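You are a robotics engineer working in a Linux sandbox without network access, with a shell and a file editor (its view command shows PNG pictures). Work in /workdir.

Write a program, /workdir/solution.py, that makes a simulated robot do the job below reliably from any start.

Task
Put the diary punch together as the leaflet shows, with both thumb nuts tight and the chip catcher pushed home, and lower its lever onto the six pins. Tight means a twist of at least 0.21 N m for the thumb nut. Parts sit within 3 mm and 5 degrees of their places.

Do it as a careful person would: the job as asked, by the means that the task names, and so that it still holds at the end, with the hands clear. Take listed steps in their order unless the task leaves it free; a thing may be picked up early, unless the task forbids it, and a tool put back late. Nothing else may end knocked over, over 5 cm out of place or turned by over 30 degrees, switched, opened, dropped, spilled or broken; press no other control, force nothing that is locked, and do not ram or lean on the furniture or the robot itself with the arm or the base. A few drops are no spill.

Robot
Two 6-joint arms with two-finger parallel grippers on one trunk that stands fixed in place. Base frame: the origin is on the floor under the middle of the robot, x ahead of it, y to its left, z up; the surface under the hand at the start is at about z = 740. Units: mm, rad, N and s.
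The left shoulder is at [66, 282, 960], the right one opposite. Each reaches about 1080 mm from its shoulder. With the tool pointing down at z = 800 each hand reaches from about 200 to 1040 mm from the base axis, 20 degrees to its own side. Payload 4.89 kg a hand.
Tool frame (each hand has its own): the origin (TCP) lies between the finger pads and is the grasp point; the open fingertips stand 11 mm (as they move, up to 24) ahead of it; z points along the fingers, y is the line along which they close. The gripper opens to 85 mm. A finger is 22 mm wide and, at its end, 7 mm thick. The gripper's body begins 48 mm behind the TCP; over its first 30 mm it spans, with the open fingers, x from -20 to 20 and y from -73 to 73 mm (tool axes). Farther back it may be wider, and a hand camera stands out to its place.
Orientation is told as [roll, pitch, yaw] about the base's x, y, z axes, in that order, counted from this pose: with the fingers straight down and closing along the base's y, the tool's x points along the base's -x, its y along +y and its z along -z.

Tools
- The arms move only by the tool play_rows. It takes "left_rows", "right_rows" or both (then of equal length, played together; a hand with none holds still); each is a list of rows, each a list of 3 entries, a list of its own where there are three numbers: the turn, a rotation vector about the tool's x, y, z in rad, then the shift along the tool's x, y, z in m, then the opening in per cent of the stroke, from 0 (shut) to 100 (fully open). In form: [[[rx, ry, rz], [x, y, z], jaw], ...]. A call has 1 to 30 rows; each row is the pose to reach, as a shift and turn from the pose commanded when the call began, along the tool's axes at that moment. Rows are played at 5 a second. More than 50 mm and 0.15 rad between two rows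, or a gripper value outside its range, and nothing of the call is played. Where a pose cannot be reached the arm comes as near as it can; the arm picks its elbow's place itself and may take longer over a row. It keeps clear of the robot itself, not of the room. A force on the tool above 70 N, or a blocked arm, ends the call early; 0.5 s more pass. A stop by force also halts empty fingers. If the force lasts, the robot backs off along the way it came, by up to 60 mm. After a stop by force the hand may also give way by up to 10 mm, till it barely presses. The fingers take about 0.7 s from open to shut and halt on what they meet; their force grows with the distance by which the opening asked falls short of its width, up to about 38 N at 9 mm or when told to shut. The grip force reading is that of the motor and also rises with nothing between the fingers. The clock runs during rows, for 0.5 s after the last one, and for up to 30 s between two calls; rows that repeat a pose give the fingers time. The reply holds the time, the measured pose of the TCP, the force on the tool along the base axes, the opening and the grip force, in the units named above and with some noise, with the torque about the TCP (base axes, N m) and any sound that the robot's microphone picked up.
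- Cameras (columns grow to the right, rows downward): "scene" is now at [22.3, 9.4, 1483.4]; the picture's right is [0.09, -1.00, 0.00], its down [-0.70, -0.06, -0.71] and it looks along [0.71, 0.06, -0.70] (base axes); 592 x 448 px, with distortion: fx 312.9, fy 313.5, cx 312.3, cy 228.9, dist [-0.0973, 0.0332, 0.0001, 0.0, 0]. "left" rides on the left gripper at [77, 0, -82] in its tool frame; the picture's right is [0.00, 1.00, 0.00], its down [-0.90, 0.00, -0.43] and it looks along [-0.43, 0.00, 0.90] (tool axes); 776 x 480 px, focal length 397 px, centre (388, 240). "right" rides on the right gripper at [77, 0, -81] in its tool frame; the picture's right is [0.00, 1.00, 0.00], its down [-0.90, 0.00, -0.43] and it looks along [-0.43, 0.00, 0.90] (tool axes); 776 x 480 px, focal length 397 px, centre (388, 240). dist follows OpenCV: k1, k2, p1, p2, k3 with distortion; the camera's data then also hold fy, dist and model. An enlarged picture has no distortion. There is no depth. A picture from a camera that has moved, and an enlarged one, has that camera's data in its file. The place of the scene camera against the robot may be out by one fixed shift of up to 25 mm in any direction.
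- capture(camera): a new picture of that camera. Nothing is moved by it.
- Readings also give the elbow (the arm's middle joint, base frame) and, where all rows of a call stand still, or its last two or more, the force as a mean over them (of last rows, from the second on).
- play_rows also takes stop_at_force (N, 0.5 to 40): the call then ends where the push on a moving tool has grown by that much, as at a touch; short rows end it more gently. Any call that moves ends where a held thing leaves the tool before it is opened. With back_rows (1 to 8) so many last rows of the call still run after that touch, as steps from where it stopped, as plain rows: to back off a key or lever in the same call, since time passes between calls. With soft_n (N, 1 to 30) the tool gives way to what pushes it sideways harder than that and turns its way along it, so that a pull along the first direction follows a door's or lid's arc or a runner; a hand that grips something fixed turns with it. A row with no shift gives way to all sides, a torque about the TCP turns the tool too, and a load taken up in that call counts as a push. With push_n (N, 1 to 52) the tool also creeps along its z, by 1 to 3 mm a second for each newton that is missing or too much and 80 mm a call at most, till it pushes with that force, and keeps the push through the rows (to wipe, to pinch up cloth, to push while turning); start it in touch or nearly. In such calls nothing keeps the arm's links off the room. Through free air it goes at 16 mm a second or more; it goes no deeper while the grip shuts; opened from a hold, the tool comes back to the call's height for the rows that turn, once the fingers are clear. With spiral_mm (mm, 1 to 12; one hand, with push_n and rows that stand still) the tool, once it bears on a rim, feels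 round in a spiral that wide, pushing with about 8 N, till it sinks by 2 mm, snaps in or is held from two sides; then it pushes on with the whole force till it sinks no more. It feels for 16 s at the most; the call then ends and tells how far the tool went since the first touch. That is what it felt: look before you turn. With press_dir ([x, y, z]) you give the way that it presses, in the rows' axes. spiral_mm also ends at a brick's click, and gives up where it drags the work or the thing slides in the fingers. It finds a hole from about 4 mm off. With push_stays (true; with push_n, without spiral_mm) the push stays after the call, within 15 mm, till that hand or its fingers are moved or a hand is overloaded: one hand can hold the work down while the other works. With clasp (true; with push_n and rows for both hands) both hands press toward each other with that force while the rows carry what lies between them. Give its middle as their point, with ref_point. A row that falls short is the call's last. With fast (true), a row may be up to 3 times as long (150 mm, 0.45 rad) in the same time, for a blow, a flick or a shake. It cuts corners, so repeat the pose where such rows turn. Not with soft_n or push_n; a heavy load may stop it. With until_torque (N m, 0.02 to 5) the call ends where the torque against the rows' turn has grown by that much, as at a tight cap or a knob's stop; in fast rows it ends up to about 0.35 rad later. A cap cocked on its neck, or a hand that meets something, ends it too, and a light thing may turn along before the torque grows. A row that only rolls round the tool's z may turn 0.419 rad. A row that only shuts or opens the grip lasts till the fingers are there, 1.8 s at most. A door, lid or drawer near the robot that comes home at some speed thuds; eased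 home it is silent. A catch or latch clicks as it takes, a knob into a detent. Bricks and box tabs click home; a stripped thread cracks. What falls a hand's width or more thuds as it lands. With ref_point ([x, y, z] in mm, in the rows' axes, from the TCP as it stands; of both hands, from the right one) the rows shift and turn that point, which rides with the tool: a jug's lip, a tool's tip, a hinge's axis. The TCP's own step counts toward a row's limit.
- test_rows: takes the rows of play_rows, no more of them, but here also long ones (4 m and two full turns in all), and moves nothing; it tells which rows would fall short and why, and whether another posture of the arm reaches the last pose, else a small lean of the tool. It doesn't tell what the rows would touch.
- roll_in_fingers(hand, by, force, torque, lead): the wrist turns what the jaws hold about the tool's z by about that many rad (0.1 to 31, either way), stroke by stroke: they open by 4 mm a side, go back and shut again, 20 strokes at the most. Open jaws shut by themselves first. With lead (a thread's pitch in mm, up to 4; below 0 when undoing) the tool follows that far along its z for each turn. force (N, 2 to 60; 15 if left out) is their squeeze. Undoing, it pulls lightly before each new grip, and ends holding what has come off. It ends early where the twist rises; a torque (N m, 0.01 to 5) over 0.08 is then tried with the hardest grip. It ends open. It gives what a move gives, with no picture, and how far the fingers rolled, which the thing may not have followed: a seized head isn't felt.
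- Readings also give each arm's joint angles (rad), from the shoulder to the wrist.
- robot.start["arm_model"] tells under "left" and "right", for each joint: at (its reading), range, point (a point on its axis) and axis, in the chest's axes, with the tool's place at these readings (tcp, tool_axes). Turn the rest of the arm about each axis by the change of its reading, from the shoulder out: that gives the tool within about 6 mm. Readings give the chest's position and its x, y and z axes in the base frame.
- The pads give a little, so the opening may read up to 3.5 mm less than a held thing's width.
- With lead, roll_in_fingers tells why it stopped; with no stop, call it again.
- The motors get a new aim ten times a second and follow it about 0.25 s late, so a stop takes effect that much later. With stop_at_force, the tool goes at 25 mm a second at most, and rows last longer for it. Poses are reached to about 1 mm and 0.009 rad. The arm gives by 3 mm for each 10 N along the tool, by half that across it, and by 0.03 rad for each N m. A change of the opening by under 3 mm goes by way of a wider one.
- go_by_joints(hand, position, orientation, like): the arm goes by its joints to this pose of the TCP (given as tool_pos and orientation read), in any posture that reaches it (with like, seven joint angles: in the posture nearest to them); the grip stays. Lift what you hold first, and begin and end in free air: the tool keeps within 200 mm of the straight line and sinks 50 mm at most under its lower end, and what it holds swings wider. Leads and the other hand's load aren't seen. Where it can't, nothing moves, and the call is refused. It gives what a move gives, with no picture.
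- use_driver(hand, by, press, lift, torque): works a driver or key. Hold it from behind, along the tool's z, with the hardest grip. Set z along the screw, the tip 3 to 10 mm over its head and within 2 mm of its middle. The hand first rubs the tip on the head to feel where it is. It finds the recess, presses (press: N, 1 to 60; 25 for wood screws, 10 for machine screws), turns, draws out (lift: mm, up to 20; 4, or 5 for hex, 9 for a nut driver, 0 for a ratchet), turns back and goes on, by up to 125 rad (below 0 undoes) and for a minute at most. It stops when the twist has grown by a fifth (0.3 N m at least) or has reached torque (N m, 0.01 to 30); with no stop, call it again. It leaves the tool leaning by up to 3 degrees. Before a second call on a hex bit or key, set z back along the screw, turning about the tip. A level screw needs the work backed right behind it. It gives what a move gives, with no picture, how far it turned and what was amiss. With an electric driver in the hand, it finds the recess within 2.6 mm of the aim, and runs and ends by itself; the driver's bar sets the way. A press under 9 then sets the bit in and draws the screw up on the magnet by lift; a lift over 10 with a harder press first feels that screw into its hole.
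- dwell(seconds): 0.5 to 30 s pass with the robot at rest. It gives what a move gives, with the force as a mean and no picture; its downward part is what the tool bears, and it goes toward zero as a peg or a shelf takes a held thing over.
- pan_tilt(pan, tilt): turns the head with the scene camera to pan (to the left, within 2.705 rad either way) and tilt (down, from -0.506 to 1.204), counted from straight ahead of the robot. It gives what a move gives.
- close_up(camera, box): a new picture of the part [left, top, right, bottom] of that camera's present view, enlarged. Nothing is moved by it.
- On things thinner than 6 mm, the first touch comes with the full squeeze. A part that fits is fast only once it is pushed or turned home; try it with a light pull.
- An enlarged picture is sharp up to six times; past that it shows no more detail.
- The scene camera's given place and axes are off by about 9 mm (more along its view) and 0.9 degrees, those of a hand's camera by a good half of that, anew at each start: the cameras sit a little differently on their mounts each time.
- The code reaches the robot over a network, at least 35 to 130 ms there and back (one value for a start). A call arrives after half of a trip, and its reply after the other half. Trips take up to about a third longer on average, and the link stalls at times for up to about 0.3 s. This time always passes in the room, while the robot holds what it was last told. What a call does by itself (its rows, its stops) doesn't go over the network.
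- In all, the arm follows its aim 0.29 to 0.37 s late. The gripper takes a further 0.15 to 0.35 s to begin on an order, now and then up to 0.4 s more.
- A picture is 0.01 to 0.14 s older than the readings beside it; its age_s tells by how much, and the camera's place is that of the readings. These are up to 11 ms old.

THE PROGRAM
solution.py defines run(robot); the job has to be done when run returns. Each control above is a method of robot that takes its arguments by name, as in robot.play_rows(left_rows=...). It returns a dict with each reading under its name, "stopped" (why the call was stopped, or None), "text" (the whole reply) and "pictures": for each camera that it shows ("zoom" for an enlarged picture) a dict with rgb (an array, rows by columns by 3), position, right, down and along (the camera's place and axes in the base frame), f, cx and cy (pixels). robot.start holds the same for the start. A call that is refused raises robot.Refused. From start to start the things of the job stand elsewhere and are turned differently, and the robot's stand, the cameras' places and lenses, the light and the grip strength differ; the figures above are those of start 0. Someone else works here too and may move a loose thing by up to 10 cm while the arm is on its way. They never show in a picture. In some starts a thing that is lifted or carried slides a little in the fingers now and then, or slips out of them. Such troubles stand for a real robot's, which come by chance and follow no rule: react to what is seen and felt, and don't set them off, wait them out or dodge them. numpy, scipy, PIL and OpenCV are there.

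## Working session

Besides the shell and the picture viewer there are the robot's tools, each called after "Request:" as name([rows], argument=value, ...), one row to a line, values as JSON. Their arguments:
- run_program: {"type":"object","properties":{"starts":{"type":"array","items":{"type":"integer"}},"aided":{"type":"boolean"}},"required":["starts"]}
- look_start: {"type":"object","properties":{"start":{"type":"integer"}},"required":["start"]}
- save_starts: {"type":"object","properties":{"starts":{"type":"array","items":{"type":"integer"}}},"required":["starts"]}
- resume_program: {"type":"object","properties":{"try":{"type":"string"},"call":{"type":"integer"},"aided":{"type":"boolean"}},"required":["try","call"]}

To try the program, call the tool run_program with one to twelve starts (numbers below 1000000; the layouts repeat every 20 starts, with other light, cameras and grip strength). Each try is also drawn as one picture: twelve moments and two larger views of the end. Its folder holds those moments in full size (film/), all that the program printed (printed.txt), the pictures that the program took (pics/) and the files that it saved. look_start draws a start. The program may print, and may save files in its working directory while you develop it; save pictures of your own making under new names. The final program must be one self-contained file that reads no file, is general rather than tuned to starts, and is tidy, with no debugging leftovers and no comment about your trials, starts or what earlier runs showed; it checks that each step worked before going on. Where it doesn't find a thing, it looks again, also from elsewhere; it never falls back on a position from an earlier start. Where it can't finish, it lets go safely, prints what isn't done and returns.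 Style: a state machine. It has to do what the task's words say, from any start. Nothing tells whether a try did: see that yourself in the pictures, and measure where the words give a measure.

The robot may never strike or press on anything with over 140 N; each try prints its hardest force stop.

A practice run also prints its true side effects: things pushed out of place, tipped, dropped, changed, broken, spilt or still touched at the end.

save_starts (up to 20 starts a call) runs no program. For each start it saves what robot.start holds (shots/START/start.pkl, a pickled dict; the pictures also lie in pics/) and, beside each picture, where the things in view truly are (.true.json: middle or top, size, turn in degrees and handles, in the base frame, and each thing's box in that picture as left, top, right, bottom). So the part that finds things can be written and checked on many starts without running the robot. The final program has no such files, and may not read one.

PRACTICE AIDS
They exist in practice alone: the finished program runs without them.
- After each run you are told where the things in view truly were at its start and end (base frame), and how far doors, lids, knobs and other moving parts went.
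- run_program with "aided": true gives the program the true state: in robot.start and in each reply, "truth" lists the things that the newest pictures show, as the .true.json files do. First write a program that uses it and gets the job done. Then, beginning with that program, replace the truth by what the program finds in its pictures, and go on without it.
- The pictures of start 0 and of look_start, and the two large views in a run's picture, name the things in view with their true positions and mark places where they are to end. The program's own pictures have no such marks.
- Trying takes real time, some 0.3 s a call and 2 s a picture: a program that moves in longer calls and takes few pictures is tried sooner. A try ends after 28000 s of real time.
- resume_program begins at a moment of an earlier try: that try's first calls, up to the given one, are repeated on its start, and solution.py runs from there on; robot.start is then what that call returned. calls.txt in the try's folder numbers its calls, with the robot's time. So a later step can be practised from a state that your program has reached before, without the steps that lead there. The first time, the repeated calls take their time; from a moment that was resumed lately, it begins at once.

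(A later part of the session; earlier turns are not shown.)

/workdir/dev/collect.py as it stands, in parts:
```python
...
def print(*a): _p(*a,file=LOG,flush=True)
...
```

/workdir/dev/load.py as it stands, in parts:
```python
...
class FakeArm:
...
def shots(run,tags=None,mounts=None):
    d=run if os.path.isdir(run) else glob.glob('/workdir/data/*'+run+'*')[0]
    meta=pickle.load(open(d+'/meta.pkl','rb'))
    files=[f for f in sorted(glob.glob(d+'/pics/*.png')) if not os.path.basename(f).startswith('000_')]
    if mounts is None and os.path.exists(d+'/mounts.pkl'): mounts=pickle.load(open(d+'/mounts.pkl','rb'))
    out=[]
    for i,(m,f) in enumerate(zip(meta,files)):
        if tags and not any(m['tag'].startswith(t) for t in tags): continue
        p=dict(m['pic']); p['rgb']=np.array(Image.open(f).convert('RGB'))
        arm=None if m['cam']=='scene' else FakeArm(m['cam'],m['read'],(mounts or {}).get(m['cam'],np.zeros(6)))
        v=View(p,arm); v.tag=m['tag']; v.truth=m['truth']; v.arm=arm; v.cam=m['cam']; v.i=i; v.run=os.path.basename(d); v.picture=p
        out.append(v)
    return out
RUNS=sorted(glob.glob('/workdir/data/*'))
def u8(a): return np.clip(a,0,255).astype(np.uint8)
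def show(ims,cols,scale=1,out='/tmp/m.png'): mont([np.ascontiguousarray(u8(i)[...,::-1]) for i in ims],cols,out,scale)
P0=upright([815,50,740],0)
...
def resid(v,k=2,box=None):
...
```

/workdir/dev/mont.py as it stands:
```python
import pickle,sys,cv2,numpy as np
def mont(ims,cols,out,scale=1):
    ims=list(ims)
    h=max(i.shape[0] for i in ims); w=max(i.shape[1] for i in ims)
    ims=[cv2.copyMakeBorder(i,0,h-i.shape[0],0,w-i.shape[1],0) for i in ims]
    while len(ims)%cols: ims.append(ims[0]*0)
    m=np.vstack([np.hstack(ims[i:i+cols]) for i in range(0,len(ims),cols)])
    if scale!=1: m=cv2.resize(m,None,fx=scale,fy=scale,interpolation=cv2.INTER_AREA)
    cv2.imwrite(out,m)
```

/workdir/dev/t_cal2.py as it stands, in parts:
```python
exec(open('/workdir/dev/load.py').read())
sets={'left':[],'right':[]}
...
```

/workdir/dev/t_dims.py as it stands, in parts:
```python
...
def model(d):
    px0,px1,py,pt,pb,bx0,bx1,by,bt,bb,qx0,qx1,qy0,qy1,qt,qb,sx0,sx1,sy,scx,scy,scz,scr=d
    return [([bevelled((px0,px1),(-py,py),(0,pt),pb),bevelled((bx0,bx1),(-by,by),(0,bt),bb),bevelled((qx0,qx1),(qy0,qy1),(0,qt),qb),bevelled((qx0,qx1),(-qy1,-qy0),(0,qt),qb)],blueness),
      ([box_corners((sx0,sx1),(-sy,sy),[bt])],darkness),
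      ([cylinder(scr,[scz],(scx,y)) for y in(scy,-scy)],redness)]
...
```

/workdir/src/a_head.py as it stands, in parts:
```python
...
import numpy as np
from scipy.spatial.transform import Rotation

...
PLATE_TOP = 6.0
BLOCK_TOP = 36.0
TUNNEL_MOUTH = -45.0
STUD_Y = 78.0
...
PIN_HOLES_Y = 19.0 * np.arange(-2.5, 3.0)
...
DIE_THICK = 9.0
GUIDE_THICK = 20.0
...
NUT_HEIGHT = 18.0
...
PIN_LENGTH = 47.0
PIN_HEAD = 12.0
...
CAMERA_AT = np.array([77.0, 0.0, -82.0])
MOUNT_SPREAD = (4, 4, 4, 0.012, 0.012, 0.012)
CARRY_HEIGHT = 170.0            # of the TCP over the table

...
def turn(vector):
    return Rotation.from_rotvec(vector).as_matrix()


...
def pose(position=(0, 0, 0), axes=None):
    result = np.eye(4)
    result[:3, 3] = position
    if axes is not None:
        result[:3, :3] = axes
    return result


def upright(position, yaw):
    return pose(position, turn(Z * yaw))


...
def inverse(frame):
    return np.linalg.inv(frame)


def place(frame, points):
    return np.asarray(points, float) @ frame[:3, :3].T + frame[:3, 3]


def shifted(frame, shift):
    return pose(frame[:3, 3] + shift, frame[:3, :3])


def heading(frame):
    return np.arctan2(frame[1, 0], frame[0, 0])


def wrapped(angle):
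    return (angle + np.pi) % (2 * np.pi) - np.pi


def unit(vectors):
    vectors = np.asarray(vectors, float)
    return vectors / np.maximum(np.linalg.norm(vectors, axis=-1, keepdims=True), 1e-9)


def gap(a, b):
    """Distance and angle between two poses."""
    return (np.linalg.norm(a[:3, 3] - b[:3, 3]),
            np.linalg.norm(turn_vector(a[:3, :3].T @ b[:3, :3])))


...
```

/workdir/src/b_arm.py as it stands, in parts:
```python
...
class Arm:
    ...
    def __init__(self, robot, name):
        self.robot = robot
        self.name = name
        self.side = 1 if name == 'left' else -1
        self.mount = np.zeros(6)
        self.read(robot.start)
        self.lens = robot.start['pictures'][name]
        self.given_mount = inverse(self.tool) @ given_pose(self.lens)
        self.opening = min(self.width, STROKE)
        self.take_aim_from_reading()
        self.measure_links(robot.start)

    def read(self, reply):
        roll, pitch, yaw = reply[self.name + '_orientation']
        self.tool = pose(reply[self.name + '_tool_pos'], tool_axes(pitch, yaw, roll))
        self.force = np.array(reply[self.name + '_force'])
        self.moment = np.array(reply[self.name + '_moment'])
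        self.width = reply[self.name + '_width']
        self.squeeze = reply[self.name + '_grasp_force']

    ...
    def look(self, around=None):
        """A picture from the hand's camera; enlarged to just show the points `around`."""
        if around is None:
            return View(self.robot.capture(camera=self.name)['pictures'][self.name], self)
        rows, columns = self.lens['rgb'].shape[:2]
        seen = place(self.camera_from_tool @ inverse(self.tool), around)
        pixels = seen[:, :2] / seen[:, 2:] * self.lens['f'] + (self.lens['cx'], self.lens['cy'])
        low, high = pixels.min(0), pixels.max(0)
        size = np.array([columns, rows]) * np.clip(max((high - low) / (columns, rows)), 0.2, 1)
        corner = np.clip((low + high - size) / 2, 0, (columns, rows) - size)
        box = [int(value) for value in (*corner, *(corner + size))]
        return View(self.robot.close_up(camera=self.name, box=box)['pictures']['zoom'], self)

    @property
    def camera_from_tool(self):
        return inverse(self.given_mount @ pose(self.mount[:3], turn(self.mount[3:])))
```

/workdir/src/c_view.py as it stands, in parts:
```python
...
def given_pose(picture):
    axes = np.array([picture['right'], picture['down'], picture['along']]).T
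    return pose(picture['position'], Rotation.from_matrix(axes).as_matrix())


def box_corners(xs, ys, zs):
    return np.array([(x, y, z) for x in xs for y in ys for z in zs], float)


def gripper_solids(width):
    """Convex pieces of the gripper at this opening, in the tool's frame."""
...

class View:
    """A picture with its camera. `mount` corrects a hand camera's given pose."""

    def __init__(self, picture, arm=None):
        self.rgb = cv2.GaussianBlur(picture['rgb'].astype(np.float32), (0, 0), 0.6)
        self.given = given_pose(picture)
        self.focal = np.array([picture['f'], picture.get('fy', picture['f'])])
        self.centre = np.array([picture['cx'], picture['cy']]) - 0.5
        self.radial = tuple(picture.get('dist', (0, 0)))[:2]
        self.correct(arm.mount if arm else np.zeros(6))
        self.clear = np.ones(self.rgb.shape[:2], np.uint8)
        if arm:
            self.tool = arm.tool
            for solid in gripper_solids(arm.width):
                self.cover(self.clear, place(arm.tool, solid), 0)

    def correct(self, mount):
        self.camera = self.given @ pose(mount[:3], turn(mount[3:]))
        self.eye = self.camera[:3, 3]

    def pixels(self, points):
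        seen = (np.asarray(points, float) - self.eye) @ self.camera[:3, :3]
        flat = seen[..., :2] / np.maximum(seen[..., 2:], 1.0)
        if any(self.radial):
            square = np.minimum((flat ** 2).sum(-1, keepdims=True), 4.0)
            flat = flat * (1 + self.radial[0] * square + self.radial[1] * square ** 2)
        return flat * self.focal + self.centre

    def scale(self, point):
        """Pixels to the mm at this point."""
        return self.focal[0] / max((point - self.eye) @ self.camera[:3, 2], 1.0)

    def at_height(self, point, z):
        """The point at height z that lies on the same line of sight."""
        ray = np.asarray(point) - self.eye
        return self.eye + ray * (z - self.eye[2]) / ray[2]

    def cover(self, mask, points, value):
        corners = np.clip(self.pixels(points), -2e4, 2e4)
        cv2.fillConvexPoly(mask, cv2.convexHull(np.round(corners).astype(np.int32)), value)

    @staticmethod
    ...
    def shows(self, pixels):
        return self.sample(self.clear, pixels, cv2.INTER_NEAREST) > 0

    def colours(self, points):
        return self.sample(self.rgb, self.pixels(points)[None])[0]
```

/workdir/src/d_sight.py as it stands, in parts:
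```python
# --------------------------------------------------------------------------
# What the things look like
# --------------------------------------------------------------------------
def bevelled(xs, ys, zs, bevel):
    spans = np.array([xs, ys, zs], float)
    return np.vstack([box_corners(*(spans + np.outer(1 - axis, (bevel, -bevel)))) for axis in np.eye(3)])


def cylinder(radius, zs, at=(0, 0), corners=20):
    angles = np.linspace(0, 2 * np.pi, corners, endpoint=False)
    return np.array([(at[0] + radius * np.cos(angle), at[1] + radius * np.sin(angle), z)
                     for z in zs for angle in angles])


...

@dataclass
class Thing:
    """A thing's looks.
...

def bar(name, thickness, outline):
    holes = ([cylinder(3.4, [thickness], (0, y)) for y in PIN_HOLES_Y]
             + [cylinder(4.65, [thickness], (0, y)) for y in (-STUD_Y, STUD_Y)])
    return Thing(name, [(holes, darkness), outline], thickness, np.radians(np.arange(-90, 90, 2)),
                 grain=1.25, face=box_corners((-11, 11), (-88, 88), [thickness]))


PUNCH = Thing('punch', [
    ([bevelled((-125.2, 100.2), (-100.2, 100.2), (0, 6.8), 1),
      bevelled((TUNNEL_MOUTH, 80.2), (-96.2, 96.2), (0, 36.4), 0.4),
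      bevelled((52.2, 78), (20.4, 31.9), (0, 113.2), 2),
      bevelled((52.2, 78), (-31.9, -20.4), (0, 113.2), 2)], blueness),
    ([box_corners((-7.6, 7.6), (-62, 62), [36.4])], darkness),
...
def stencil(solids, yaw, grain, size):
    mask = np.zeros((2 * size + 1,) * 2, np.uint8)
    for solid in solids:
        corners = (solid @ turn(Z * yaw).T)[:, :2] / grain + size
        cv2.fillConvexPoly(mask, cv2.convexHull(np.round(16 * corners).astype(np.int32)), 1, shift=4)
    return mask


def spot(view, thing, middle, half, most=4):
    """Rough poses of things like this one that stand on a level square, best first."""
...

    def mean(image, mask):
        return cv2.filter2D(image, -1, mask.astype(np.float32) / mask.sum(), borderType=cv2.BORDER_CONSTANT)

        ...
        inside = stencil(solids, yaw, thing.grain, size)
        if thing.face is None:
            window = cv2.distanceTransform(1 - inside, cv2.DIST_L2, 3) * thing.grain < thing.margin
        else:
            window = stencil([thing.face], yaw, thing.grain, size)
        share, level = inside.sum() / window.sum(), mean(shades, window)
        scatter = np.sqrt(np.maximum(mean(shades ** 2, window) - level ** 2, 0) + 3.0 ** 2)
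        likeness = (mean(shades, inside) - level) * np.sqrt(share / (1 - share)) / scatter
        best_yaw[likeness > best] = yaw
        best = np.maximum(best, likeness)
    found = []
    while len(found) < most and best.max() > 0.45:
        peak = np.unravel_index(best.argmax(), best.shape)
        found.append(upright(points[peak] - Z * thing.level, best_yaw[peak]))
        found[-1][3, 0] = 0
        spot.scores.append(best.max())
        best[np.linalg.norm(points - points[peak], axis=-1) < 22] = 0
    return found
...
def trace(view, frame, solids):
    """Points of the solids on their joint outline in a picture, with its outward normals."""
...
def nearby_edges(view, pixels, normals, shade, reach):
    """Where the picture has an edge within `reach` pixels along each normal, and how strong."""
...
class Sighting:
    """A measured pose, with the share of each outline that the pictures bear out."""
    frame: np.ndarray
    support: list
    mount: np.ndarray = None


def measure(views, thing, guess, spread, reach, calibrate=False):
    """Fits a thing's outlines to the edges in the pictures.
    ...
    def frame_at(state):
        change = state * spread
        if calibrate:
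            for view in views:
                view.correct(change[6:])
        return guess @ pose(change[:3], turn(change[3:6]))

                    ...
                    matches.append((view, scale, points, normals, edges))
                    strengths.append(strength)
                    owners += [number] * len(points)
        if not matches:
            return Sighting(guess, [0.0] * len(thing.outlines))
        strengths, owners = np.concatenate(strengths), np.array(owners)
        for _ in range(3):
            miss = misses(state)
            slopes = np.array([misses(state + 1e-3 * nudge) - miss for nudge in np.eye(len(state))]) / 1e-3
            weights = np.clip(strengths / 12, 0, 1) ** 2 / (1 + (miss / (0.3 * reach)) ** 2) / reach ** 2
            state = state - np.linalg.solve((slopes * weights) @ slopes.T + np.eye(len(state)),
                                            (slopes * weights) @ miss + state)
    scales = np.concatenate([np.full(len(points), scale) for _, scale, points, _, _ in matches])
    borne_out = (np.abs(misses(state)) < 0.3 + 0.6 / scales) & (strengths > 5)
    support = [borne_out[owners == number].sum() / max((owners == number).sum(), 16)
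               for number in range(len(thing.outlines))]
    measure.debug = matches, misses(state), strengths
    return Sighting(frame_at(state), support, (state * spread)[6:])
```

```bash
cd /workdir; python3 - <<'E'
exec(open('/workdir/dev/load.py').read())
vs=shots('018_start9',['hover','gripped thumb'],{})
for v in vs[3:6]:
    m=inverse(v.tool)@v.given; print(v.tag,m[:3,3],m[:3,2],v.picture['f'],v.picture['cx'],v.picture['cy'],v.rgb.shape)
E
python3 - <<'E'
s=open('/workdir/src/c_view.py').read()
a=s.index("class View:"); b=s.index("    def pixels(self")
s=s[:a]+'''class View:
    """A picture with its camera. A hand's camera is placed by that hand's tool."""

    def __init__(self, picture, arm=None):
        self.rgb = cv2.GaussianBlur(picture['rgb'].astype(np.float32), (0, 0), 0.6)
        self.focal = np.array([picture['f'], picture.get('fy', picture['f'])])
        self.centre = np.array([picture['cx'], picture['cy']]) - 0.5
        self.radial = tuple(picture.get('dist', (0, 0)))[:2]
        self.clear = np.ones(self.rgb.shape[:2], np.uint8)
        self.believed = arm.tool @ arm.mount if arm else given_pose(picture)
        self.camera = self.believed
        if arm:
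            for solid in gripper_solids(arm.width):
                self.cover(place(arm.tool, solid))

    @property
    def eye(self):
        return self.camera[:3, 3]

'''+s[b:]
s=s.replace('''    def cover(self, mask, points, value):
        corners = np.clip(self.pixels(points), -2e4, 2e4)
        cv2.fillConvexPoly(mask, cv2.convexHull(np.round(corners).astype(np.int32)), value)
''','''    def cover(self, solid):
        """Leaves out of account what lies behind this convex solid."""
        corners = np.clip(self.pixels(solid), -2e4, 2e4)
        cv2.fillConvexPoly(self.clear, cv2.convexHull(np.round(corners).astype(np.int32)), 0)
''')
open('/workdir/src/c_view.py','w').write(s)
s=open('/workdir/src/d_sight.py').read()
s=s.replace("                view.correct(change[6:])\n","                view.camera = view.believed @ nudge(change[6:])\n").replace("guess @ pose(change[:3], turn(change[3:6]))","guess @ nudge(change[:6])")
s=s.replace("(state * spread)[6:])","nudge((state * spread)[6:]) if calibrate else None)").replace("1e-3 * nudge) - miss for nudge in","1e-3 * axis) - miss for axis in")
s=s.replace("    mount: np.ndarray = None","    mount_error: np.ndarray = None")
open('/workdir/src/d_sight.py','w').write(s)
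s=open('/workdir/src/a_head.py').read()
s=s.replace("def upright(","def nudge(change):\n    return pose(change[:3], turn(change[3:]))\n\n\ndef upright(").replace("MOUNT_SPREAD = (4, 4, 4,","MOUNT_SPREAD = (4, 4, 7,")
open('/workdir/src/a_head.py','w').write(s)
s=open('/workdir/src/b_arm.py').read()
s=s.replace("        self.mount = np.zeros(6)\n","").replace("self.given_mount = inverse","self.mount = inverse")
s=s.replace("place(self.camera_from_tool @ inverse(self.tool), around)","place(inverse(self.tool @ self.mount), around)")
s=s[:s.index("    @property\n    def camera_from_tool")]+"\n"
open('/workdir/src/b_arm.py','w').write(s)
s=open('/workdir/dev/load.py').read()
s=s.replace("    out=[]\n","    out=[]\n    if not mounts:\n        mounts={}\n        for m in meta:\n            if m['cam']!='scene' and m['cam'] not in mounts: mounts[m['cam']]=inverse(FakeArm(m['cam'],m['read'],0).tool)@given_pose(m['pic'])\n").replace("(mounts or {}).get(m['cam'],np.zeros(6))","mounts[m['cam']]")
open('/workdir/dev/load.py','w').write(s)
E
cat > dev/t_cal.py <<'E'
exec(open('/workdir/dev/load.py').read())
E=[]
for run in RUNS:
    vs=shots(run,['calib'],{})
    if not vs: continue
    M={}
    for cam in('left','right'):
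        w=[v for v in vs if v.cam==cam]
        g=spot(w[0],PUNCH,np.array([800,50,740.]),300,1)
        s=measure(w,PUNCH,g[0],(10,10,5,0,0,.05),14,True)
        E.append(np.r_[s.frame[:3,3]-P0[:3,3],np.degrees(heading(s.frame)),s.support])
        M[cam]=w[0].arm.mount@s.mount_error
    pickle.dump(M,open(run+'/mounts.pkl','wb'))
E=np.array(E); print(E.mean(0),E.std(0),E.min(0),E.max(0),sep='\n')
E
rm -rf data/017_start5; python3 dev/t_cal.py
```

```text
hover thumb nut [ 77.     0.38 -82.5 ] [-0.43  0.    0.9 ] 396.8 388.0 240.0 (480, 776, 3)
hoverzoom thumb nut [ 77.     0.38 -82.5 ] [-0.43  0.    0.9 ] 1670.9 396.4 277.9 (480, 776, 3)
gripped thumb nut [ 76.8    0.08 -82.2 ] [-0.43  0.    0.9 ] 1212.4 388.0 -21.2 (480, 776, 3)
[ 0.02 -0.3  -0.35 -0.02  0.94  0.95  0.97]
[0.16 0.14 0.31 0.13 0.02 0.04 0.03]
[-0.35 -0.56 -0.85 -0.24  0.9   0.84  0.89]
[0.4  0.1  0.59 0.27 0.97 1.   1.  ]
```

```bash
cd /workdir; cat >> dev/load.py <<'E'
NAMES={'chip catcher':'CATCHER','die plate':'DIE','pin guide':'GUIDE','thumb nut':'NUT','punch pin':'PIN'}
def truths(v,name):
    out=[]
    for t in v.truth:
        if t['name']!=name: continue
        T=upright([*t['centre'][:2],t['foot_top_z'][0]],np.radians(t['yaw']+90) if name not in('thumb nut','punch pin') else 0)
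        if 'catch' in name:
            T=T@pose([11,0,0])
        out.append(T)
    return out
def axis_hit(v,z=740):
    return v.at_height(v.eye+v.camera[:3,2],z)
def crop(im,v,pt,r=60,size=240):
    c=v.pixels(pt); k=size/(2*r*v.scale(pt)); M=np.array([[k,0,size/2-k*c[0]],[0,k,size/2-k*c[1]]]); return cv2.warpAffine(im,M,(size,size),flags=cv2.INTER_LINEAR)
E
python3 - <<'E'
exec(open('/workdir/dev/load.py').read())
ims=[]
for run in ('018_start9','018_start13'):
  for name,tag,spread in (('chip catcher','hover chip',(5,5,.3,0,0,.1)),('chip catcher','carried chip',(2,2,2,0,0,.1)),('die plate','hover die',(5,5,3,0,0,.1)),('pin guide','hover pin g',(5,5,3,0,0,.1)),('thumb nut','hoverzoom th',(5,5,.3,0,0,0)),('thumb nut','carried th',(2,2,2,0,0,0))):
    vs=shots(run,[tag])
    if not vs: continue
    v=vs[0]; th=globals()[NAMES[name]]
    T=min(truths(v,name),key=lambda T:gap(T,v.tool if hasattr(v,'tool') else v.arm.tool)[0])
    s=measure([v],th,T,spread,4); print(tag,s.frame[:3,3]-T[:3,3],np.array(s.support)); ims.append(resid(v,1))
show(ims[:9],3,0.75)
E
```

```text
hover chip [ 2.4  -0.21 -0.17] [0.66]
carried chip [ 3.5   0.27 -0.14] [0.79]
hover die [ 0.54 -0.32  0.64] [0.69 0.43]
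hover pin g [-0.32 -0.34  1.04] [0.87 1.  ]
hoverzoom th [ 0.39 -0.35 -0.08] [0.62 0.96]
carried th [ 2.9  -0.77 -1.75] [0.78 0.55]
hover chip [ 1.72 -0.15 -0.19] [0.7]
carried chip [ 2.96  0.25 -0.36] [0.8]
hover die [-0.23 -0.17  0.5 ] [0.56 0.41]
hover pin g [-0.31  0.14  1.12] [0.87 1.  ]
```

View /tmp/m.png

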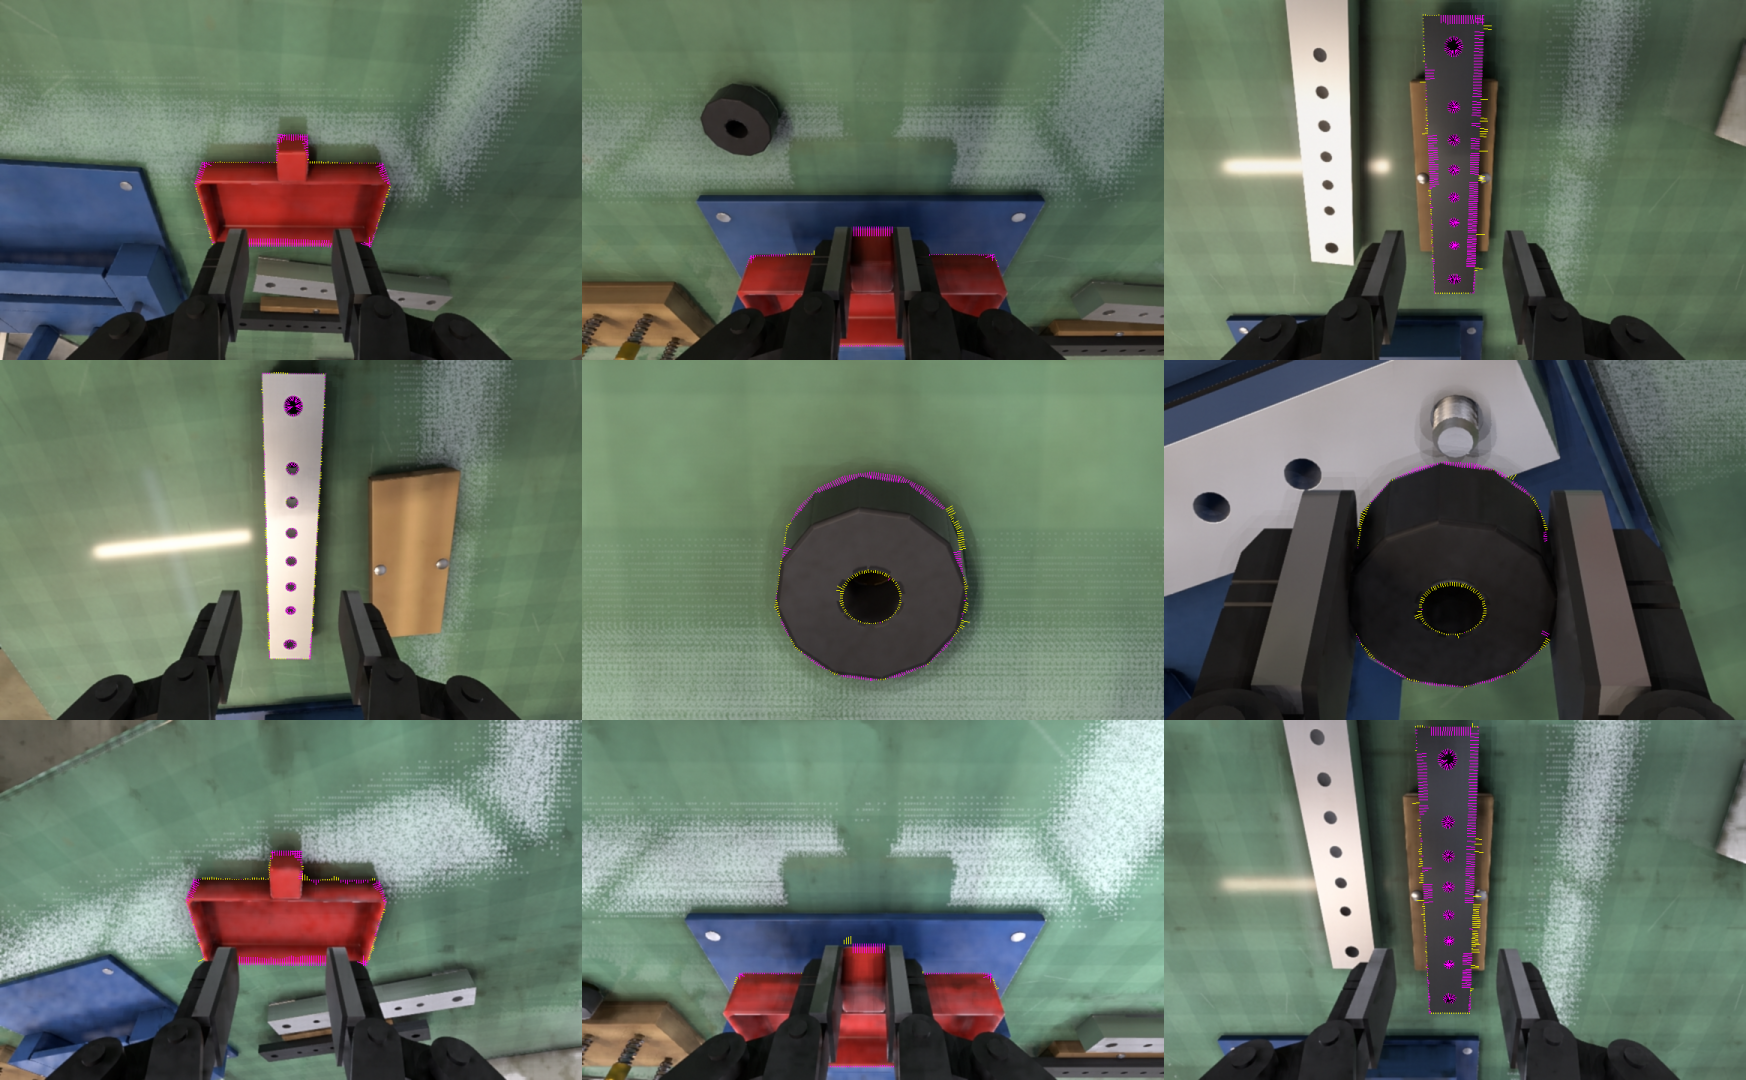

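```bash
cd /workdir; cat > dev/t_pdims.py <<'E'
exec(open('/workdir/dev/load.py').read())
def sd(v,T,solids,e):
    out=[]
    for s in solids:
        px=v.pixels(place(T,s)); px=px[cv2.convexHull(px.astype(np.float32),returnPoints=False)[:,0]]
        sides=np.roll(px,-1,0)-px; ok=np.linalg.norm(sides,axis=1)>1e-3; o=unit(sides[:,::-1]*(1,-1))[ok]
        out.append((e@o.T-(o*px[ok]).sum(1)).max(1))
    return np.min(out,0)/v.scale(T[:3,3])
def fitdims(name,tags,model,d0,yaw=.007):
    th=globals()[NAMES[name]]; names=list(d0); d0=np.array(list(d0.values()),float); d=d0.copy(); V=[]
    for run in RUNS:
        for v in shots(run,tags):
            ts=truths(v,name)
            if ts: V.append((v,shifted(min(ts,key=lambda T:gap(T,v.arm.tool)[0]),[0,-.0,0])))
    V=V[::max(1,len(V)//36)]
    sp=np.array([.35,.35,.35,1e-4,1e-4,yaw])
    for it in range(3):
        th.outlines=model(*d); data=[]; ms=np.zeros((len(V),6))
        for v,T in V:
            F=measure([v],th,T,sp*2,3).frame; row=[]
            for k,(sol,sh) in enumerate(th.outlines):
                p,n=trace(v,F,sol)
                if len(p):
                    e,st=nearby_edges(v,v.pixels(place(F,p)),n,sh,max(2,(2.5 if it==0 else 1.2)*v.scale(F[:3,3]))); row.append((k,e[st>6][::2]))
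            data.append(row)
        def res(i,x):
            M=model(*x[:len(d)]); v,T=V[i]
            return np.concatenate([np.zeros(0)]+[sd(v,T@nudge(x[len(d):]*sp),M[k][0],e) for k,e in data[i]])
        for gn in range(3):
            N=len(d)+6*len(V); H=np.eye(N); g=np.r_[d-d0,ms.ravel()]; allr=[]
            for i in range(len(V)):
                x=np.r_[d,ms[i]]; r=res(i,x); allr.append(r)
                J=np.array([(res(i,x+e)-r)/.02 for e in np.eye(len(x))*.02]); w=1/(1+(r/.3)**2)/.5**2
                ix=np.r_[np.arange(len(d)),len(d)+6*i+np.arange(6)]; H[np.ix_(ix,ix)]+=(J*w)@J.T; g[ix]+=(J*w)@r
            dx=-np.linalg.solve(H,g); d=d+dx[:len(d)]; ms=ms+dx[len(d):].reshape(-1,6)
    print(name,len(V),round(np.median(np.abs(np.concatenate(allr))),3),' '.join(f'{n}={x:.2f}' for n,x in zip(names,d)),(ms*sp)[:,:3].mean(0),(ms*sp)[:,:3].std(0))
def holes(t,r,R): return [cylinder(r,[t],(0,y)) for y in PIN_HOLES_Y]+[cylinder(R,[t],(0,y)) for y in(-78,78)]
fitdims('chip catcher',['hover chip','near chip','survey chip','carried chip'],lambda x0,x1,y,z,b,t0,ty,tz0,tz1,tb:[([bevelled((x0,x1),(-y,y),(0,z),b),bevelled((t0,-25),(-ty,ty),(tz0,tz1),tb)],redness)],dict(x0=-31,x1=33,y=60,z=20,b=1.5,t0=-54,ty=9,tz0=0,tz1=18,tb=1.))
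fitdims('die plate',['hover die','near die','survey die','carried die'],lambda t,r,R,x,y:[(holes(t,r,R),darkness),([box_corners((-x,x),(-y,y),[t])],None)],dict(t=9,r=3.2,R=4.4,x=15,y=92))
fitdims('pin guide',['hover pin g','near pin g','survey pin g','carried pin g'],lambda t,r,R,x,y:[(holes(t,r,R),darkness),([box_corners((-x,x),(-y,y),[t])],None)],dict(t=20,r=3.2,R=4.4,x=15,y=92))
fitdims('thumb nut',['hoverzoom th','near th','carried th'],lambda r,z0,z1,h:[([cylinder(r,(z0,z1),corners=36)],darkness),([cylinder(h,[z1])],darkness)],dict(r=13.7,z0=3,z1=18,h=4.2),1e-4)
fitdims('punch pin',['near punch','carried punch','survey pins'],lambda r,z0,z1,h:[([cylinder(r,(z0,z1))],yellowness),([cylinder(h,[z1])],None)],dict(r=6,z0=35,z1=47,h=5.7),1e-4)
E
time python3 dev/t_pdims.py
```

```text
chip catcher 46 0.13 x0=-33.09 x1=33.33 y=60.32 z=21.66 b=2.78 t0=-55.04 ty=8.92 tz0=2.38 tz1=20.02 tb=1.73 [-0.01  0.02 -0.03] [0.29 0.3  0.28]
die plate 42 0.114 t=9.65 r=2.76 R=4.07 x=15.01 y=92.05 [ 0.05 -0.07  0.01] [0.24 0.32 0.28]
pin guide 44 0.131 t=20.68 r=3.18 R=4.34 x=15.08 y=92.13 [0.05 0.09 0.01] [0.29 0.33 0.34]
thumb nut 51 0.128 r=13.60 z0=5.41 z1=18.34 h=4.38 [0.02 0.07 0.01] [0.29 0.29 0.23]
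punch pin 31 0.152 r=5.38 z0=35.95 z1=47.04 h=5.72 [ 0.02 -0.07  0.01] [0.18 0.16 0.21]
real	0m47.343s
user	0m45.807s
sys	0m1.653s
```

```bash
cd /workdir; python3 - <<'E'
s=open('/workdir/src/d_sight.py').read()
a=s.index("def bar(name"); b=s.index("# --------------------------------------------------------------------------\n# Finding and")
s=s[:a]+'''def bar(name, thickness, bore):
    holes = ([cylinder(bore, [thickness], (0, y)) for y in PIN_HOLES_Y]
             + [cylinder(bore + 1.2, [thickness], (0, y)) for y in (-STUD_Y, STUD_Y)])
    top = box_corners((-15, 15), (-92, 92), [thickness])
    return Thing(name, [(holes, darkness), ([top], None)], thickness, np.radians(np.arange(-90, 90, 2)),
                 grain=1.25, face=top * (0.75, 0.95, 1))


PUNCH = Thing('punch', [
    ([bevelled((-125.2, 100.2), (-100.2, 100.2), (-0.5, PLATE_TOP), 1),
      bevelled((TUNNEL_MOUTH, 80.2), (-96.2, 96.2), (0, BLOCK_TOP), 0.4),
      bevelled((52.2, 78), (20.4, 31.9), (0, 112.7), 2),
      bevelled((52.2, 78), (-31.9, -20.4), (0, 112.7), 2)], blueness),
    ([box_corners((-7.6, 7.6), (-62, 62), [BLOCK_TOP])], darkness),
    ([cylinder(4.2, [6.5], (-112.3, y)) for y in (-88.2, 88.2)], redness)],
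    level=15, yaws=np.radians(np.arange(-42, 43, 3)), grain=4, margin=30)
CATCHER = Thing('chip catcher', [
    ([bevelled((-33.2, 33.2), (-60.3, 60.3), (-0.5, 21.2), 2.8),
      bevelled((-55, -25), (-9, 9), (2, 19.5), 1.7)], redness)],
    level=12, yaws=np.radians(np.arange(-180, 180, 5)), grain=2, margin=12)
DIE = bar('die plate', DIE_THICK, 2.8)
GUIDE = bar('pin guide', GUIDE_THICK, 3.15)
NUT = Thing('thumb nut', [
    ([cylinder(13.6, (5, NUT_HEIGHT), corners=36)], darkness),
    ([cylinder(4.4, [NUT_HEIGHT])], darkness)],
    level=11, yaws=np.zeros(1), grain=1, margin=9)
PIN = Thing('pin', [
    ([cylinder(5.4, (PIN_LENGTH - PIN_HEAD + 0.5, PIN_LENGTH - 0.4))], yellowness),
    ([cylinder(5.7, [PIN_LENGTH - 0.4])], None)],
    level=PIN_LENGTH - PIN_HEAD / 2, yaws=np.zeros(1), grain=0.75, margin=6)


'''+s[b:]
open('/workdir/src/d_sight.py','w').write(s)
E
python3 dev/t_cal.py; cat > dev/t_find.py <<'E'
exec(open('/workdir/dev/load.py').read())
CASES={'c':('chip catcher',['survey chip','hover chip','survey die'],740,(5,5,.5,0,0,.1)),'d':('die plate',['survey chip','survey die','hover die','survey pin g'],752,(4,4,8,0,0,.05)),'g':('pin guide',['survey chip','survey die','survey pin g','hover pin g'],740,(4,4,8,0,0,.05)),
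'n':('thumb nut',['survey th','hover th','hoverzoom th','survey pins'],740,(4,4,.5,0,0,0)),'p':('punch pin',['survey th','survey pins','near punch'],745,(3,3,.5,0,0,0))}
for key in sys.argv[1]:
    name,tags,z,spread=CASES[key]; th=globals()[NAMES[name]]; TP=[];FP=[];miss=[];t0=time.time();n=0
    for run in RUNS:
        for v in shots(run,tags):
            n+=1; spot.scores.clear(); ts=[T for T in truths(v,name) if abs(T[2,3]-z)<3]
            oth=truths(v,{'d':'pin guide','g':'die plate'}.get(key,''))
            c=spot(v,th,axis_hit(v,z),260,8 if key=='p' else 3); hit=set()
            for g,sc in zip(c,spot.scores):
                s=measure([v],th,g,spread,5); d=[gap(s.frame,T)[0] for T in ts]
                lum=np.median(v.colours(place(s.frame,[[x,y,th.level] for x in(-9,9) for y in range(-80,81,8)])).mean(-1))/np.median(v.rgb.mean(-1)[v.clear>0])
                if d and min(d)<4: k=int(np.argmin(d)); hit.add(k); TP.append([sc,*s.support,lum,*(s.frame[:3,3]-ts[k][:3,3]),np.degrees(wrapped(2*(heading(s.frame)-heading(ts[k])))/2)])
                elif not any(gap(s.frame,T)[0]<25 for T in oth): FP.append(([sc,*s.support,lum],v.run[-7:],v.i,s.frame[:3,3].round()))
            for k,T in enumerate(ts):
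                if k not in hit and v.shows(v.pixels(place(T,np.vstack(th.outlines[0][0])))[None]).all() and np.linalg.norm(T[:2,3]-axis_hit(v,z)[:2])<240: miss.append((v.run[-7:],v.i,v.tag,T[:2,3]))
    TP=np.array(TP); print(name,len(TP),'time',round((time.time()-t0)/n,2)); print(np.percentile(TP,[0,5,50,95,100],axis=0))
    print(' miss',len(miss),miss[:6]); FP.sort(key=lambda f:-np.mean(f[0][:-1])); print(' FP',len(FP))
    for f in FP[:5]: print('  ',np.array(f[0]),*f[1:])
E
(python3 dev/t_find.py cnp > /tmp/o1 2>&1 &) ; timeout 560 python3 dev/t_find.py dg; cat /tmp/o1
```

```text
[ 0.02 -0.3   0.1  -0.01  0.95  0.94  0.97]
[0.16 0.14 0.32 0.13 0.02 0.04 0.03]
[-0.35 -0.54 -0.42 -0.26  0.9   0.84  0.88]
[0.39 0.1  1.05 0.22 0.97 1.   1.  ]
Still running in the background as job /tmp/bash_jobs.1000/68b6be7f71cc (pid 1675).
```

```bash
cat /tmp/bash_jobs.1000/68b6be7f71cc/stdout | tail -n +5; cat /tmp/bash_jobs.1000/68b6be7f71cc/stderr | tail -3; cat /tmp/o1; pgrep -f t_find
```

```text
chip catcher 28 time 3.34
[[ 0.63  0.83  0.75 -0.85 -0.8  -0.14 -0.56]
 [ 0.65  0.86  0.77 -0.51 -0.49  0.02 -0.5 ]
 [ 0.91  0.95  0.99 -0.05  0.11  0.26 -0.13]
 [ 0.93  1.    1.06  0.5   0.74  0.47  0.36]
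 [ 0.94  1.    1.16  0.92  0.84  0.51  0.41]]
 miss 0 []
 FP 98
   [0.71 0.47 0.5 ] start14 11 [877. 307. 740.]
   [0.65 0.43 0.66] start10 15 [1055.  374.  740.]
   [0.63 0.41 0.7 ] start15 19 [1054.  375.  740.]
   [0.56 0.47 1.02] start10 10 [694. 279. 740.]
   [0.61 0.41 0.74] _start3 15 [1054.  373.  740.]
thumb nut 54 time 0.32
[[ 0.56  0.28  0.1   0.   -1.04 -3.67 -0.12  0.  ]
 [ 0.59  0.45  0.31  0.1  -0.54 -0.76 -0.1   0.  ]
 [ 0.66  0.87  0.94  0.98  0.1  -0.16  0.01  0.  ]
 [ 0.71  0.99  1.    1.13  1.41  0.73  0.07  0.  ]
 [ 0.74  1.    1.    1.31  1.93  3.05  0.12  0.  ]]
 miss 35 [('_start2', 33, 'survey thumb nut', array([ 791., -255.])), ('_start2', 36, 'survey thumb nut', array([ 791., -255.])), ('_start2', 39, 'survey thumb nut', array([ 791., -255.])), ('_start2', 42, 'survey thumb nut', array([ 791., -255.])), ('_start4', 25, 'survey thumb nut', array([ 622., -110.])), ('_start4', 25, 'survey thumb nut', array([ 662., -169.]))]
 FP 149
   [0.7  0.45 0.56 0.55] start15 29 [765.  32. 740.]
   [0.69 0.48 0.5  0.56] start13 28 [766.  33. 740.]
   [0.7  0.36 0.56 0.57] _start8 37 [765.  34. 740.]
   [0.66 0.31 0.5  0.58] _start8 25 [765.  34. 740.]
   [0.69 0.42 0.31 0.57] start12 28 [766.  32. 740.]
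punch pin 314 time 0.87
[[ 0.65  0.19  0.71  0.37 -0.62 -1.58 -0.03  0.  ]
 [ 0.69  0.48  0.88  0.76 -0.27 -1.06 -0.01  0.  ]
 [ 0.75  0.69  1.    0.93  0.24 -0.31  0.01  0.  ]
 [ 0.88  0.98  1.    1.02  0.92  0.33  0.12  0.  ]
 [ 0.93  1.    1.    1.11  1.66  0.73  0.28  0.  ]]
 miss 0 []
 FP 150
   [0.61 0.68 0.62 0.95] _start4 42 [767.  -2. 745.]
   [0.59 0.62 0.62 0.94] _start4 50 [767. -15. 745.]
   [0.6  0.7  0.5  0.93] _start4 46 [767. -10. 745.]
   [0.62 0.57 0.5  0.99] _start5 46 [768. -12. 745.]
   [0.63 0.64 0.38 1.  ] _start5 42 [768.  -5. 745.]
chip catcher 28 time 3.34
[[ 0.63  0.83  0.75 -0.85 -0.8  -0.14 -0.56]
 [ 0.65  0.86  0.77 -0.51 -0.49  0.02 -0.5 ]
 [ 0.91  0.95  0.99 -0.05  0.11  0.26 -0.13]
 [ 0.93  1.    1.06  0.5   0.74  0.47  0.36]
 [ 0.94  1.    1.16  0.92  0.84  0.51  0.41]]
 miss 0 []
 FP 98
   [0.71 0.47 0.5 ] start14 11 [877. 307. 740.]
   [0.65 0.43 0.66] start10 15 [1055.  374.  740.]
   [0.63 0.41 0.7 ] start15 19 [1054.  375.  740.]
   [0.56 0.47 1.02] start10 10 [694. 279. 740.]
   [0.61 0.41 0.74] _start3 15 [1054.  373.  740.]
thumb nut 54 time 0.32
[[ 0.56  0.28  0.1   0.   -1.04 -3.67 -0.12  0.  ]
 [ 0.59  0.45  0.31  0.1  -0.54 -0.76 -0.1   0.  ]
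 [ 0.66  0.87  0.94  0.98  0.1  -0.16  0.01  0.  ]
 [ 0.71  0.99  1.    1.13  1.41  0.73  0.07  0.  ]
 [ 0.74  1.    1.    1.31  1.93  3.05  0.12  0.  ]]
 miss 35 [('_start2', 33, 'survey thumb nut', array([ 791., -255.])), ('_start2', 36, 'survey thumb nut', array([ 791., -255.])), ('_start2', 39, 'survey thumb nut', array([ 791., -255.])), ('_start2', 42, 'survey thumb nut', array([ 791., -255.])), ('_start4', 25, 'survey thumb nut', array([ 622., -110.])), ('_start4', 25, 'survey thumb nut', array([ 662., -169.]))]
 FP 149
   [0.7  0.45 0.56 0.55] start15 29 [765.  32. 740.]
   [0.69 0.48 0.5  0.56] start13 28 [766.  33. 740.]
   [0.7  0.36 0.56 0.57] _start8 37 [765.  34. 740.]
   [0.66 0.31 0.5  0.58] _start8 25 [765.  34. 740.]
   [0.69 0.42 0.31 0.57] start12 28 [766.  32. 740.]
punch pin 314 time 0.87
[[ 0.65  0.19  0.71  0.37 -0.62 -1.58 -0.03  0.  ]
 [ 0.69  0.48  0.88  0.76 -0.27 -1.06 -0.01  0.  ]
 [ 0.75  0.69  1.    0.93  0.24 -0.31  0.01  0.  ]
 [ 0.88  0.98  1.    1.02  0.92  0.33  0.12  0.  ]
 [ 0.93  1.    1.    1.11  1.66  0.73  0.28  0.  ]]
 miss 0 []
 FP 150
   [0.61 0.68 0.62 0.95] _start4 42 [767.  -2. 745.]
   [0.59 0.62 0.62 0.94] _start4 50 [767. -15. 745.]
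   [0.6  0.7  0.5  0.93] _start4 46 [767. -10. 745.]
   [0.62 0.57 0.5  0.99] _start5 46 [768. -12. 745.]
   [0.63 0.64 0.38 1.  ] _start5 42 [768.  -5. 745.]
```

```bash
cd /workdir; cat > /tmp/t.py <<'E'
exec(open('/workdir/dev/load.py').read())
ims=[]
for run in RUNS:
    for v in shots(run,['survey th'])[:1]+shots(run,['hoverzoom th'])[:1]:
        for T in truths(v,'thumb nut')[:2 if 'surv' in v.tag else 9]:
            if T[2,3]>745 or not v.shows(v.pixels(T[None,None,:3,3]))[0,0]: continue
            s=measure([v],NUT,T,(4,4,.5,0,0,0),5); c=T[:3,3]+[0,0,10]
            im=crop(u8(v.rgb),v,c,32,170); cv2.putText(im,'%.2f %.2f %.1f'%(*s.support,gap(s.frame,T)[0]),(2,14),0,.5,(255,255,0),1); ims.append(im)
show(ims,9)
E
python3 /tmp/t.py
```

```text
(no output)
```

View /tmp/m.png

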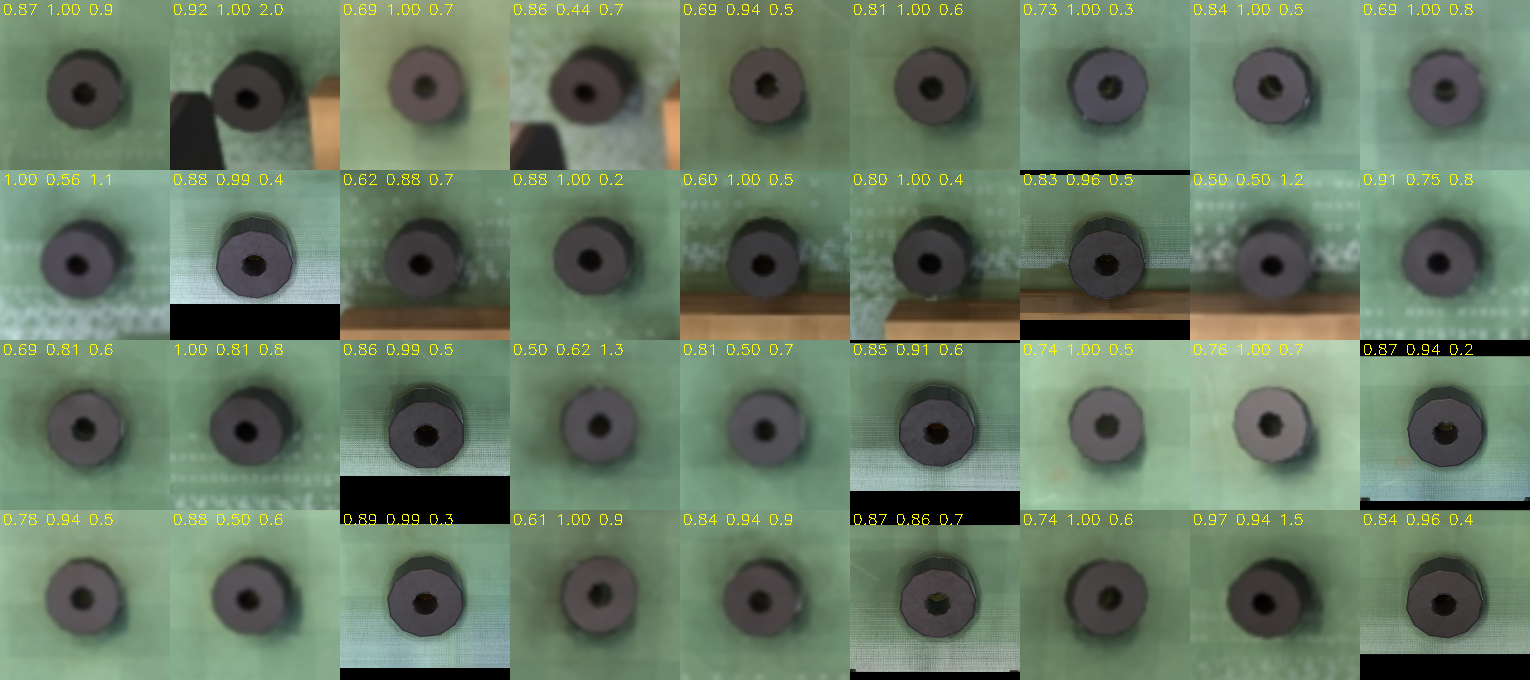

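```bash
cd /workdir; python3 - <<'E'
s=open('/workdir/src/d_sight.py').read()
s=s.replace('''@dataclass
class Thing:''','''def blackness(colours):
    return colours.min(-1) - 1.3 * colours.max(-1)


@dataclass
class Thing:''')
s=s.replace("corners=36)], darkness)","corners=36)], blackness)")
a=s.index("    def mean(image, mask):"); b=s.index("        best_yaw[likeness > best] = yaw")
s=s[:a]+'''    padded = (fft.next_fast_len(len(shades) + size, real=True),) * 2
    plain, squared = fft.rfft2(shades, padded), fft.rfft2(shades ** 2, padded)

    def means(mask, *spectra):
        kernel = fft.rfft2(mask[::-1, ::-1].astype(np.float32) / int(mask.sum()), padded)
        kept = slice(size, size + len(shades))
        return [fft.irfft2(spectrum * kernel, padded)[kept, kept] for spectrum in spectra]

    best, best_yaw = np.zeros_like(shades), np.zeros_like(shades)
    for yaw in thing.yaws:
        inside = stencil(solids, yaw, thing.grain, size)
        if thing.face is None:
            window = cv2.distanceTransform(1 - inside, cv2.DIST_L2, 3) * thing.grain < thing.margin
        else:
            window = stencil([thing.face], yaw, thing.grain, size)
        level, square = means(window, plain, squared)
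        scatter = np.sqrt(np.maximum(square - level ** 2, 0) + SHADE_NOISE ** 2)
        balance = float(np.sqrt(inside.sum() / (window.sum() - inside.sum())))
        likeness = (means(inside, plain)[0] - level) * balance / scatter
'''+s[b:]
s=s.replace("        found[-1][3, 0] = 0\n","")
open('/workdir/src/d_sight.py','w').write(s)
s=open('/workdir/src/a_head.py').read()
s=s.replace("from scipy.spatial","from scipy import fft\nfrom scipy.spatial").replace("CARRY_HEIGHT","SHADE_NOISE = 3.0\nCARRY_HEIGHT")
open('/workdir/src/a_head.py','w').write(s)
s=open('/workdir/dev/t_find.py').read()
s=s.replace("8 if key=='p' else 3","8 if key in 'pn' else 3")
open('/workdir/dev/t_find.py','w').write(s)
E
export OMP_NUM_THREADS=1 OPENBLAS_NUM_THREADS=1; (python3 dev/t_find.py ng > /tmp/o1 2>&1 &) ; timeout 500 python3 dev/t_find.py d; sleep 45; cat /tmp/o1
```

```text
die plate 40 time 1.05
[[ 0.78  0.54  0.81  0.58 -1.05 -1.56 -1.33 -0.5 ]
 [ 0.78  0.59  0.87  0.6  -0.4  -1.07 -0.62 -0.38]
 [ 0.83  0.96  0.95  0.66  0.05 -0.16  0.61 -0.04]
 [ 0.86  0.99  0.99  0.85  0.7   0.61  1.65  0.14]
 [ 0.87  1.    1.    0.88  0.82  0.85  3.53  0.18]]
 miss 0 []
 FP 0
thumb nut 88 time 0.37
[[ 0.61  0.66  0.25  0.   -0.71 -1.28 -0.03  0.  ]
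 [ 0.67  0.73  0.56  0.31 -0.52 -0.64 -0.01  0.  ]
 [ 0.76  0.88  0.99  0.99  0.09 -0.13  0.02  0.  ]
 [ 0.85  1.    1.    1.13  1.07  0.64  0.13  0.  ]
 [ 0.89  1.    1.    1.31  1.76  0.92  0.17  0.  ]]
 miss 1 [('_start6', 34, 'survey thumb nut', array([ 613., -175.]))]
 FP 413
   [0.55 0.17 0.88 1.01] start13 28 [ 820. -207.  740.]
   [0.58 0.35 0.62 0.58] start10 32 [771.  -1. 740.]
   [0.59 0.52 0.44 0.54] start15 29 [765.  31. 740.]
   [0.68 0.29 0.56 0.56] _start7 26 [ 839. -175.  740.]
   [0.55 0.13 0.81 1.01] start14 25 [ 820. -208.  740.]
pin guide 56 time 0.98
[[ 0.7   0.3   0.99  1.39 -1.24 -1.34  0.04 -0.74]
 [ 0.7   0.54  0.99  1.62 -0.94 -0.89  0.53 -0.65]
 [ 0.77  0.98  1.    1.79 -0.16 -0.01  1.43  0.01]
 [ 0.85  1.    1.    2.1   0.58  0.77  2.49  0.33]
 [ 0.87  1.    1.    2.18  0.64  1.11  2.69  0.36]]
 miss 0 []
 FP 0
```

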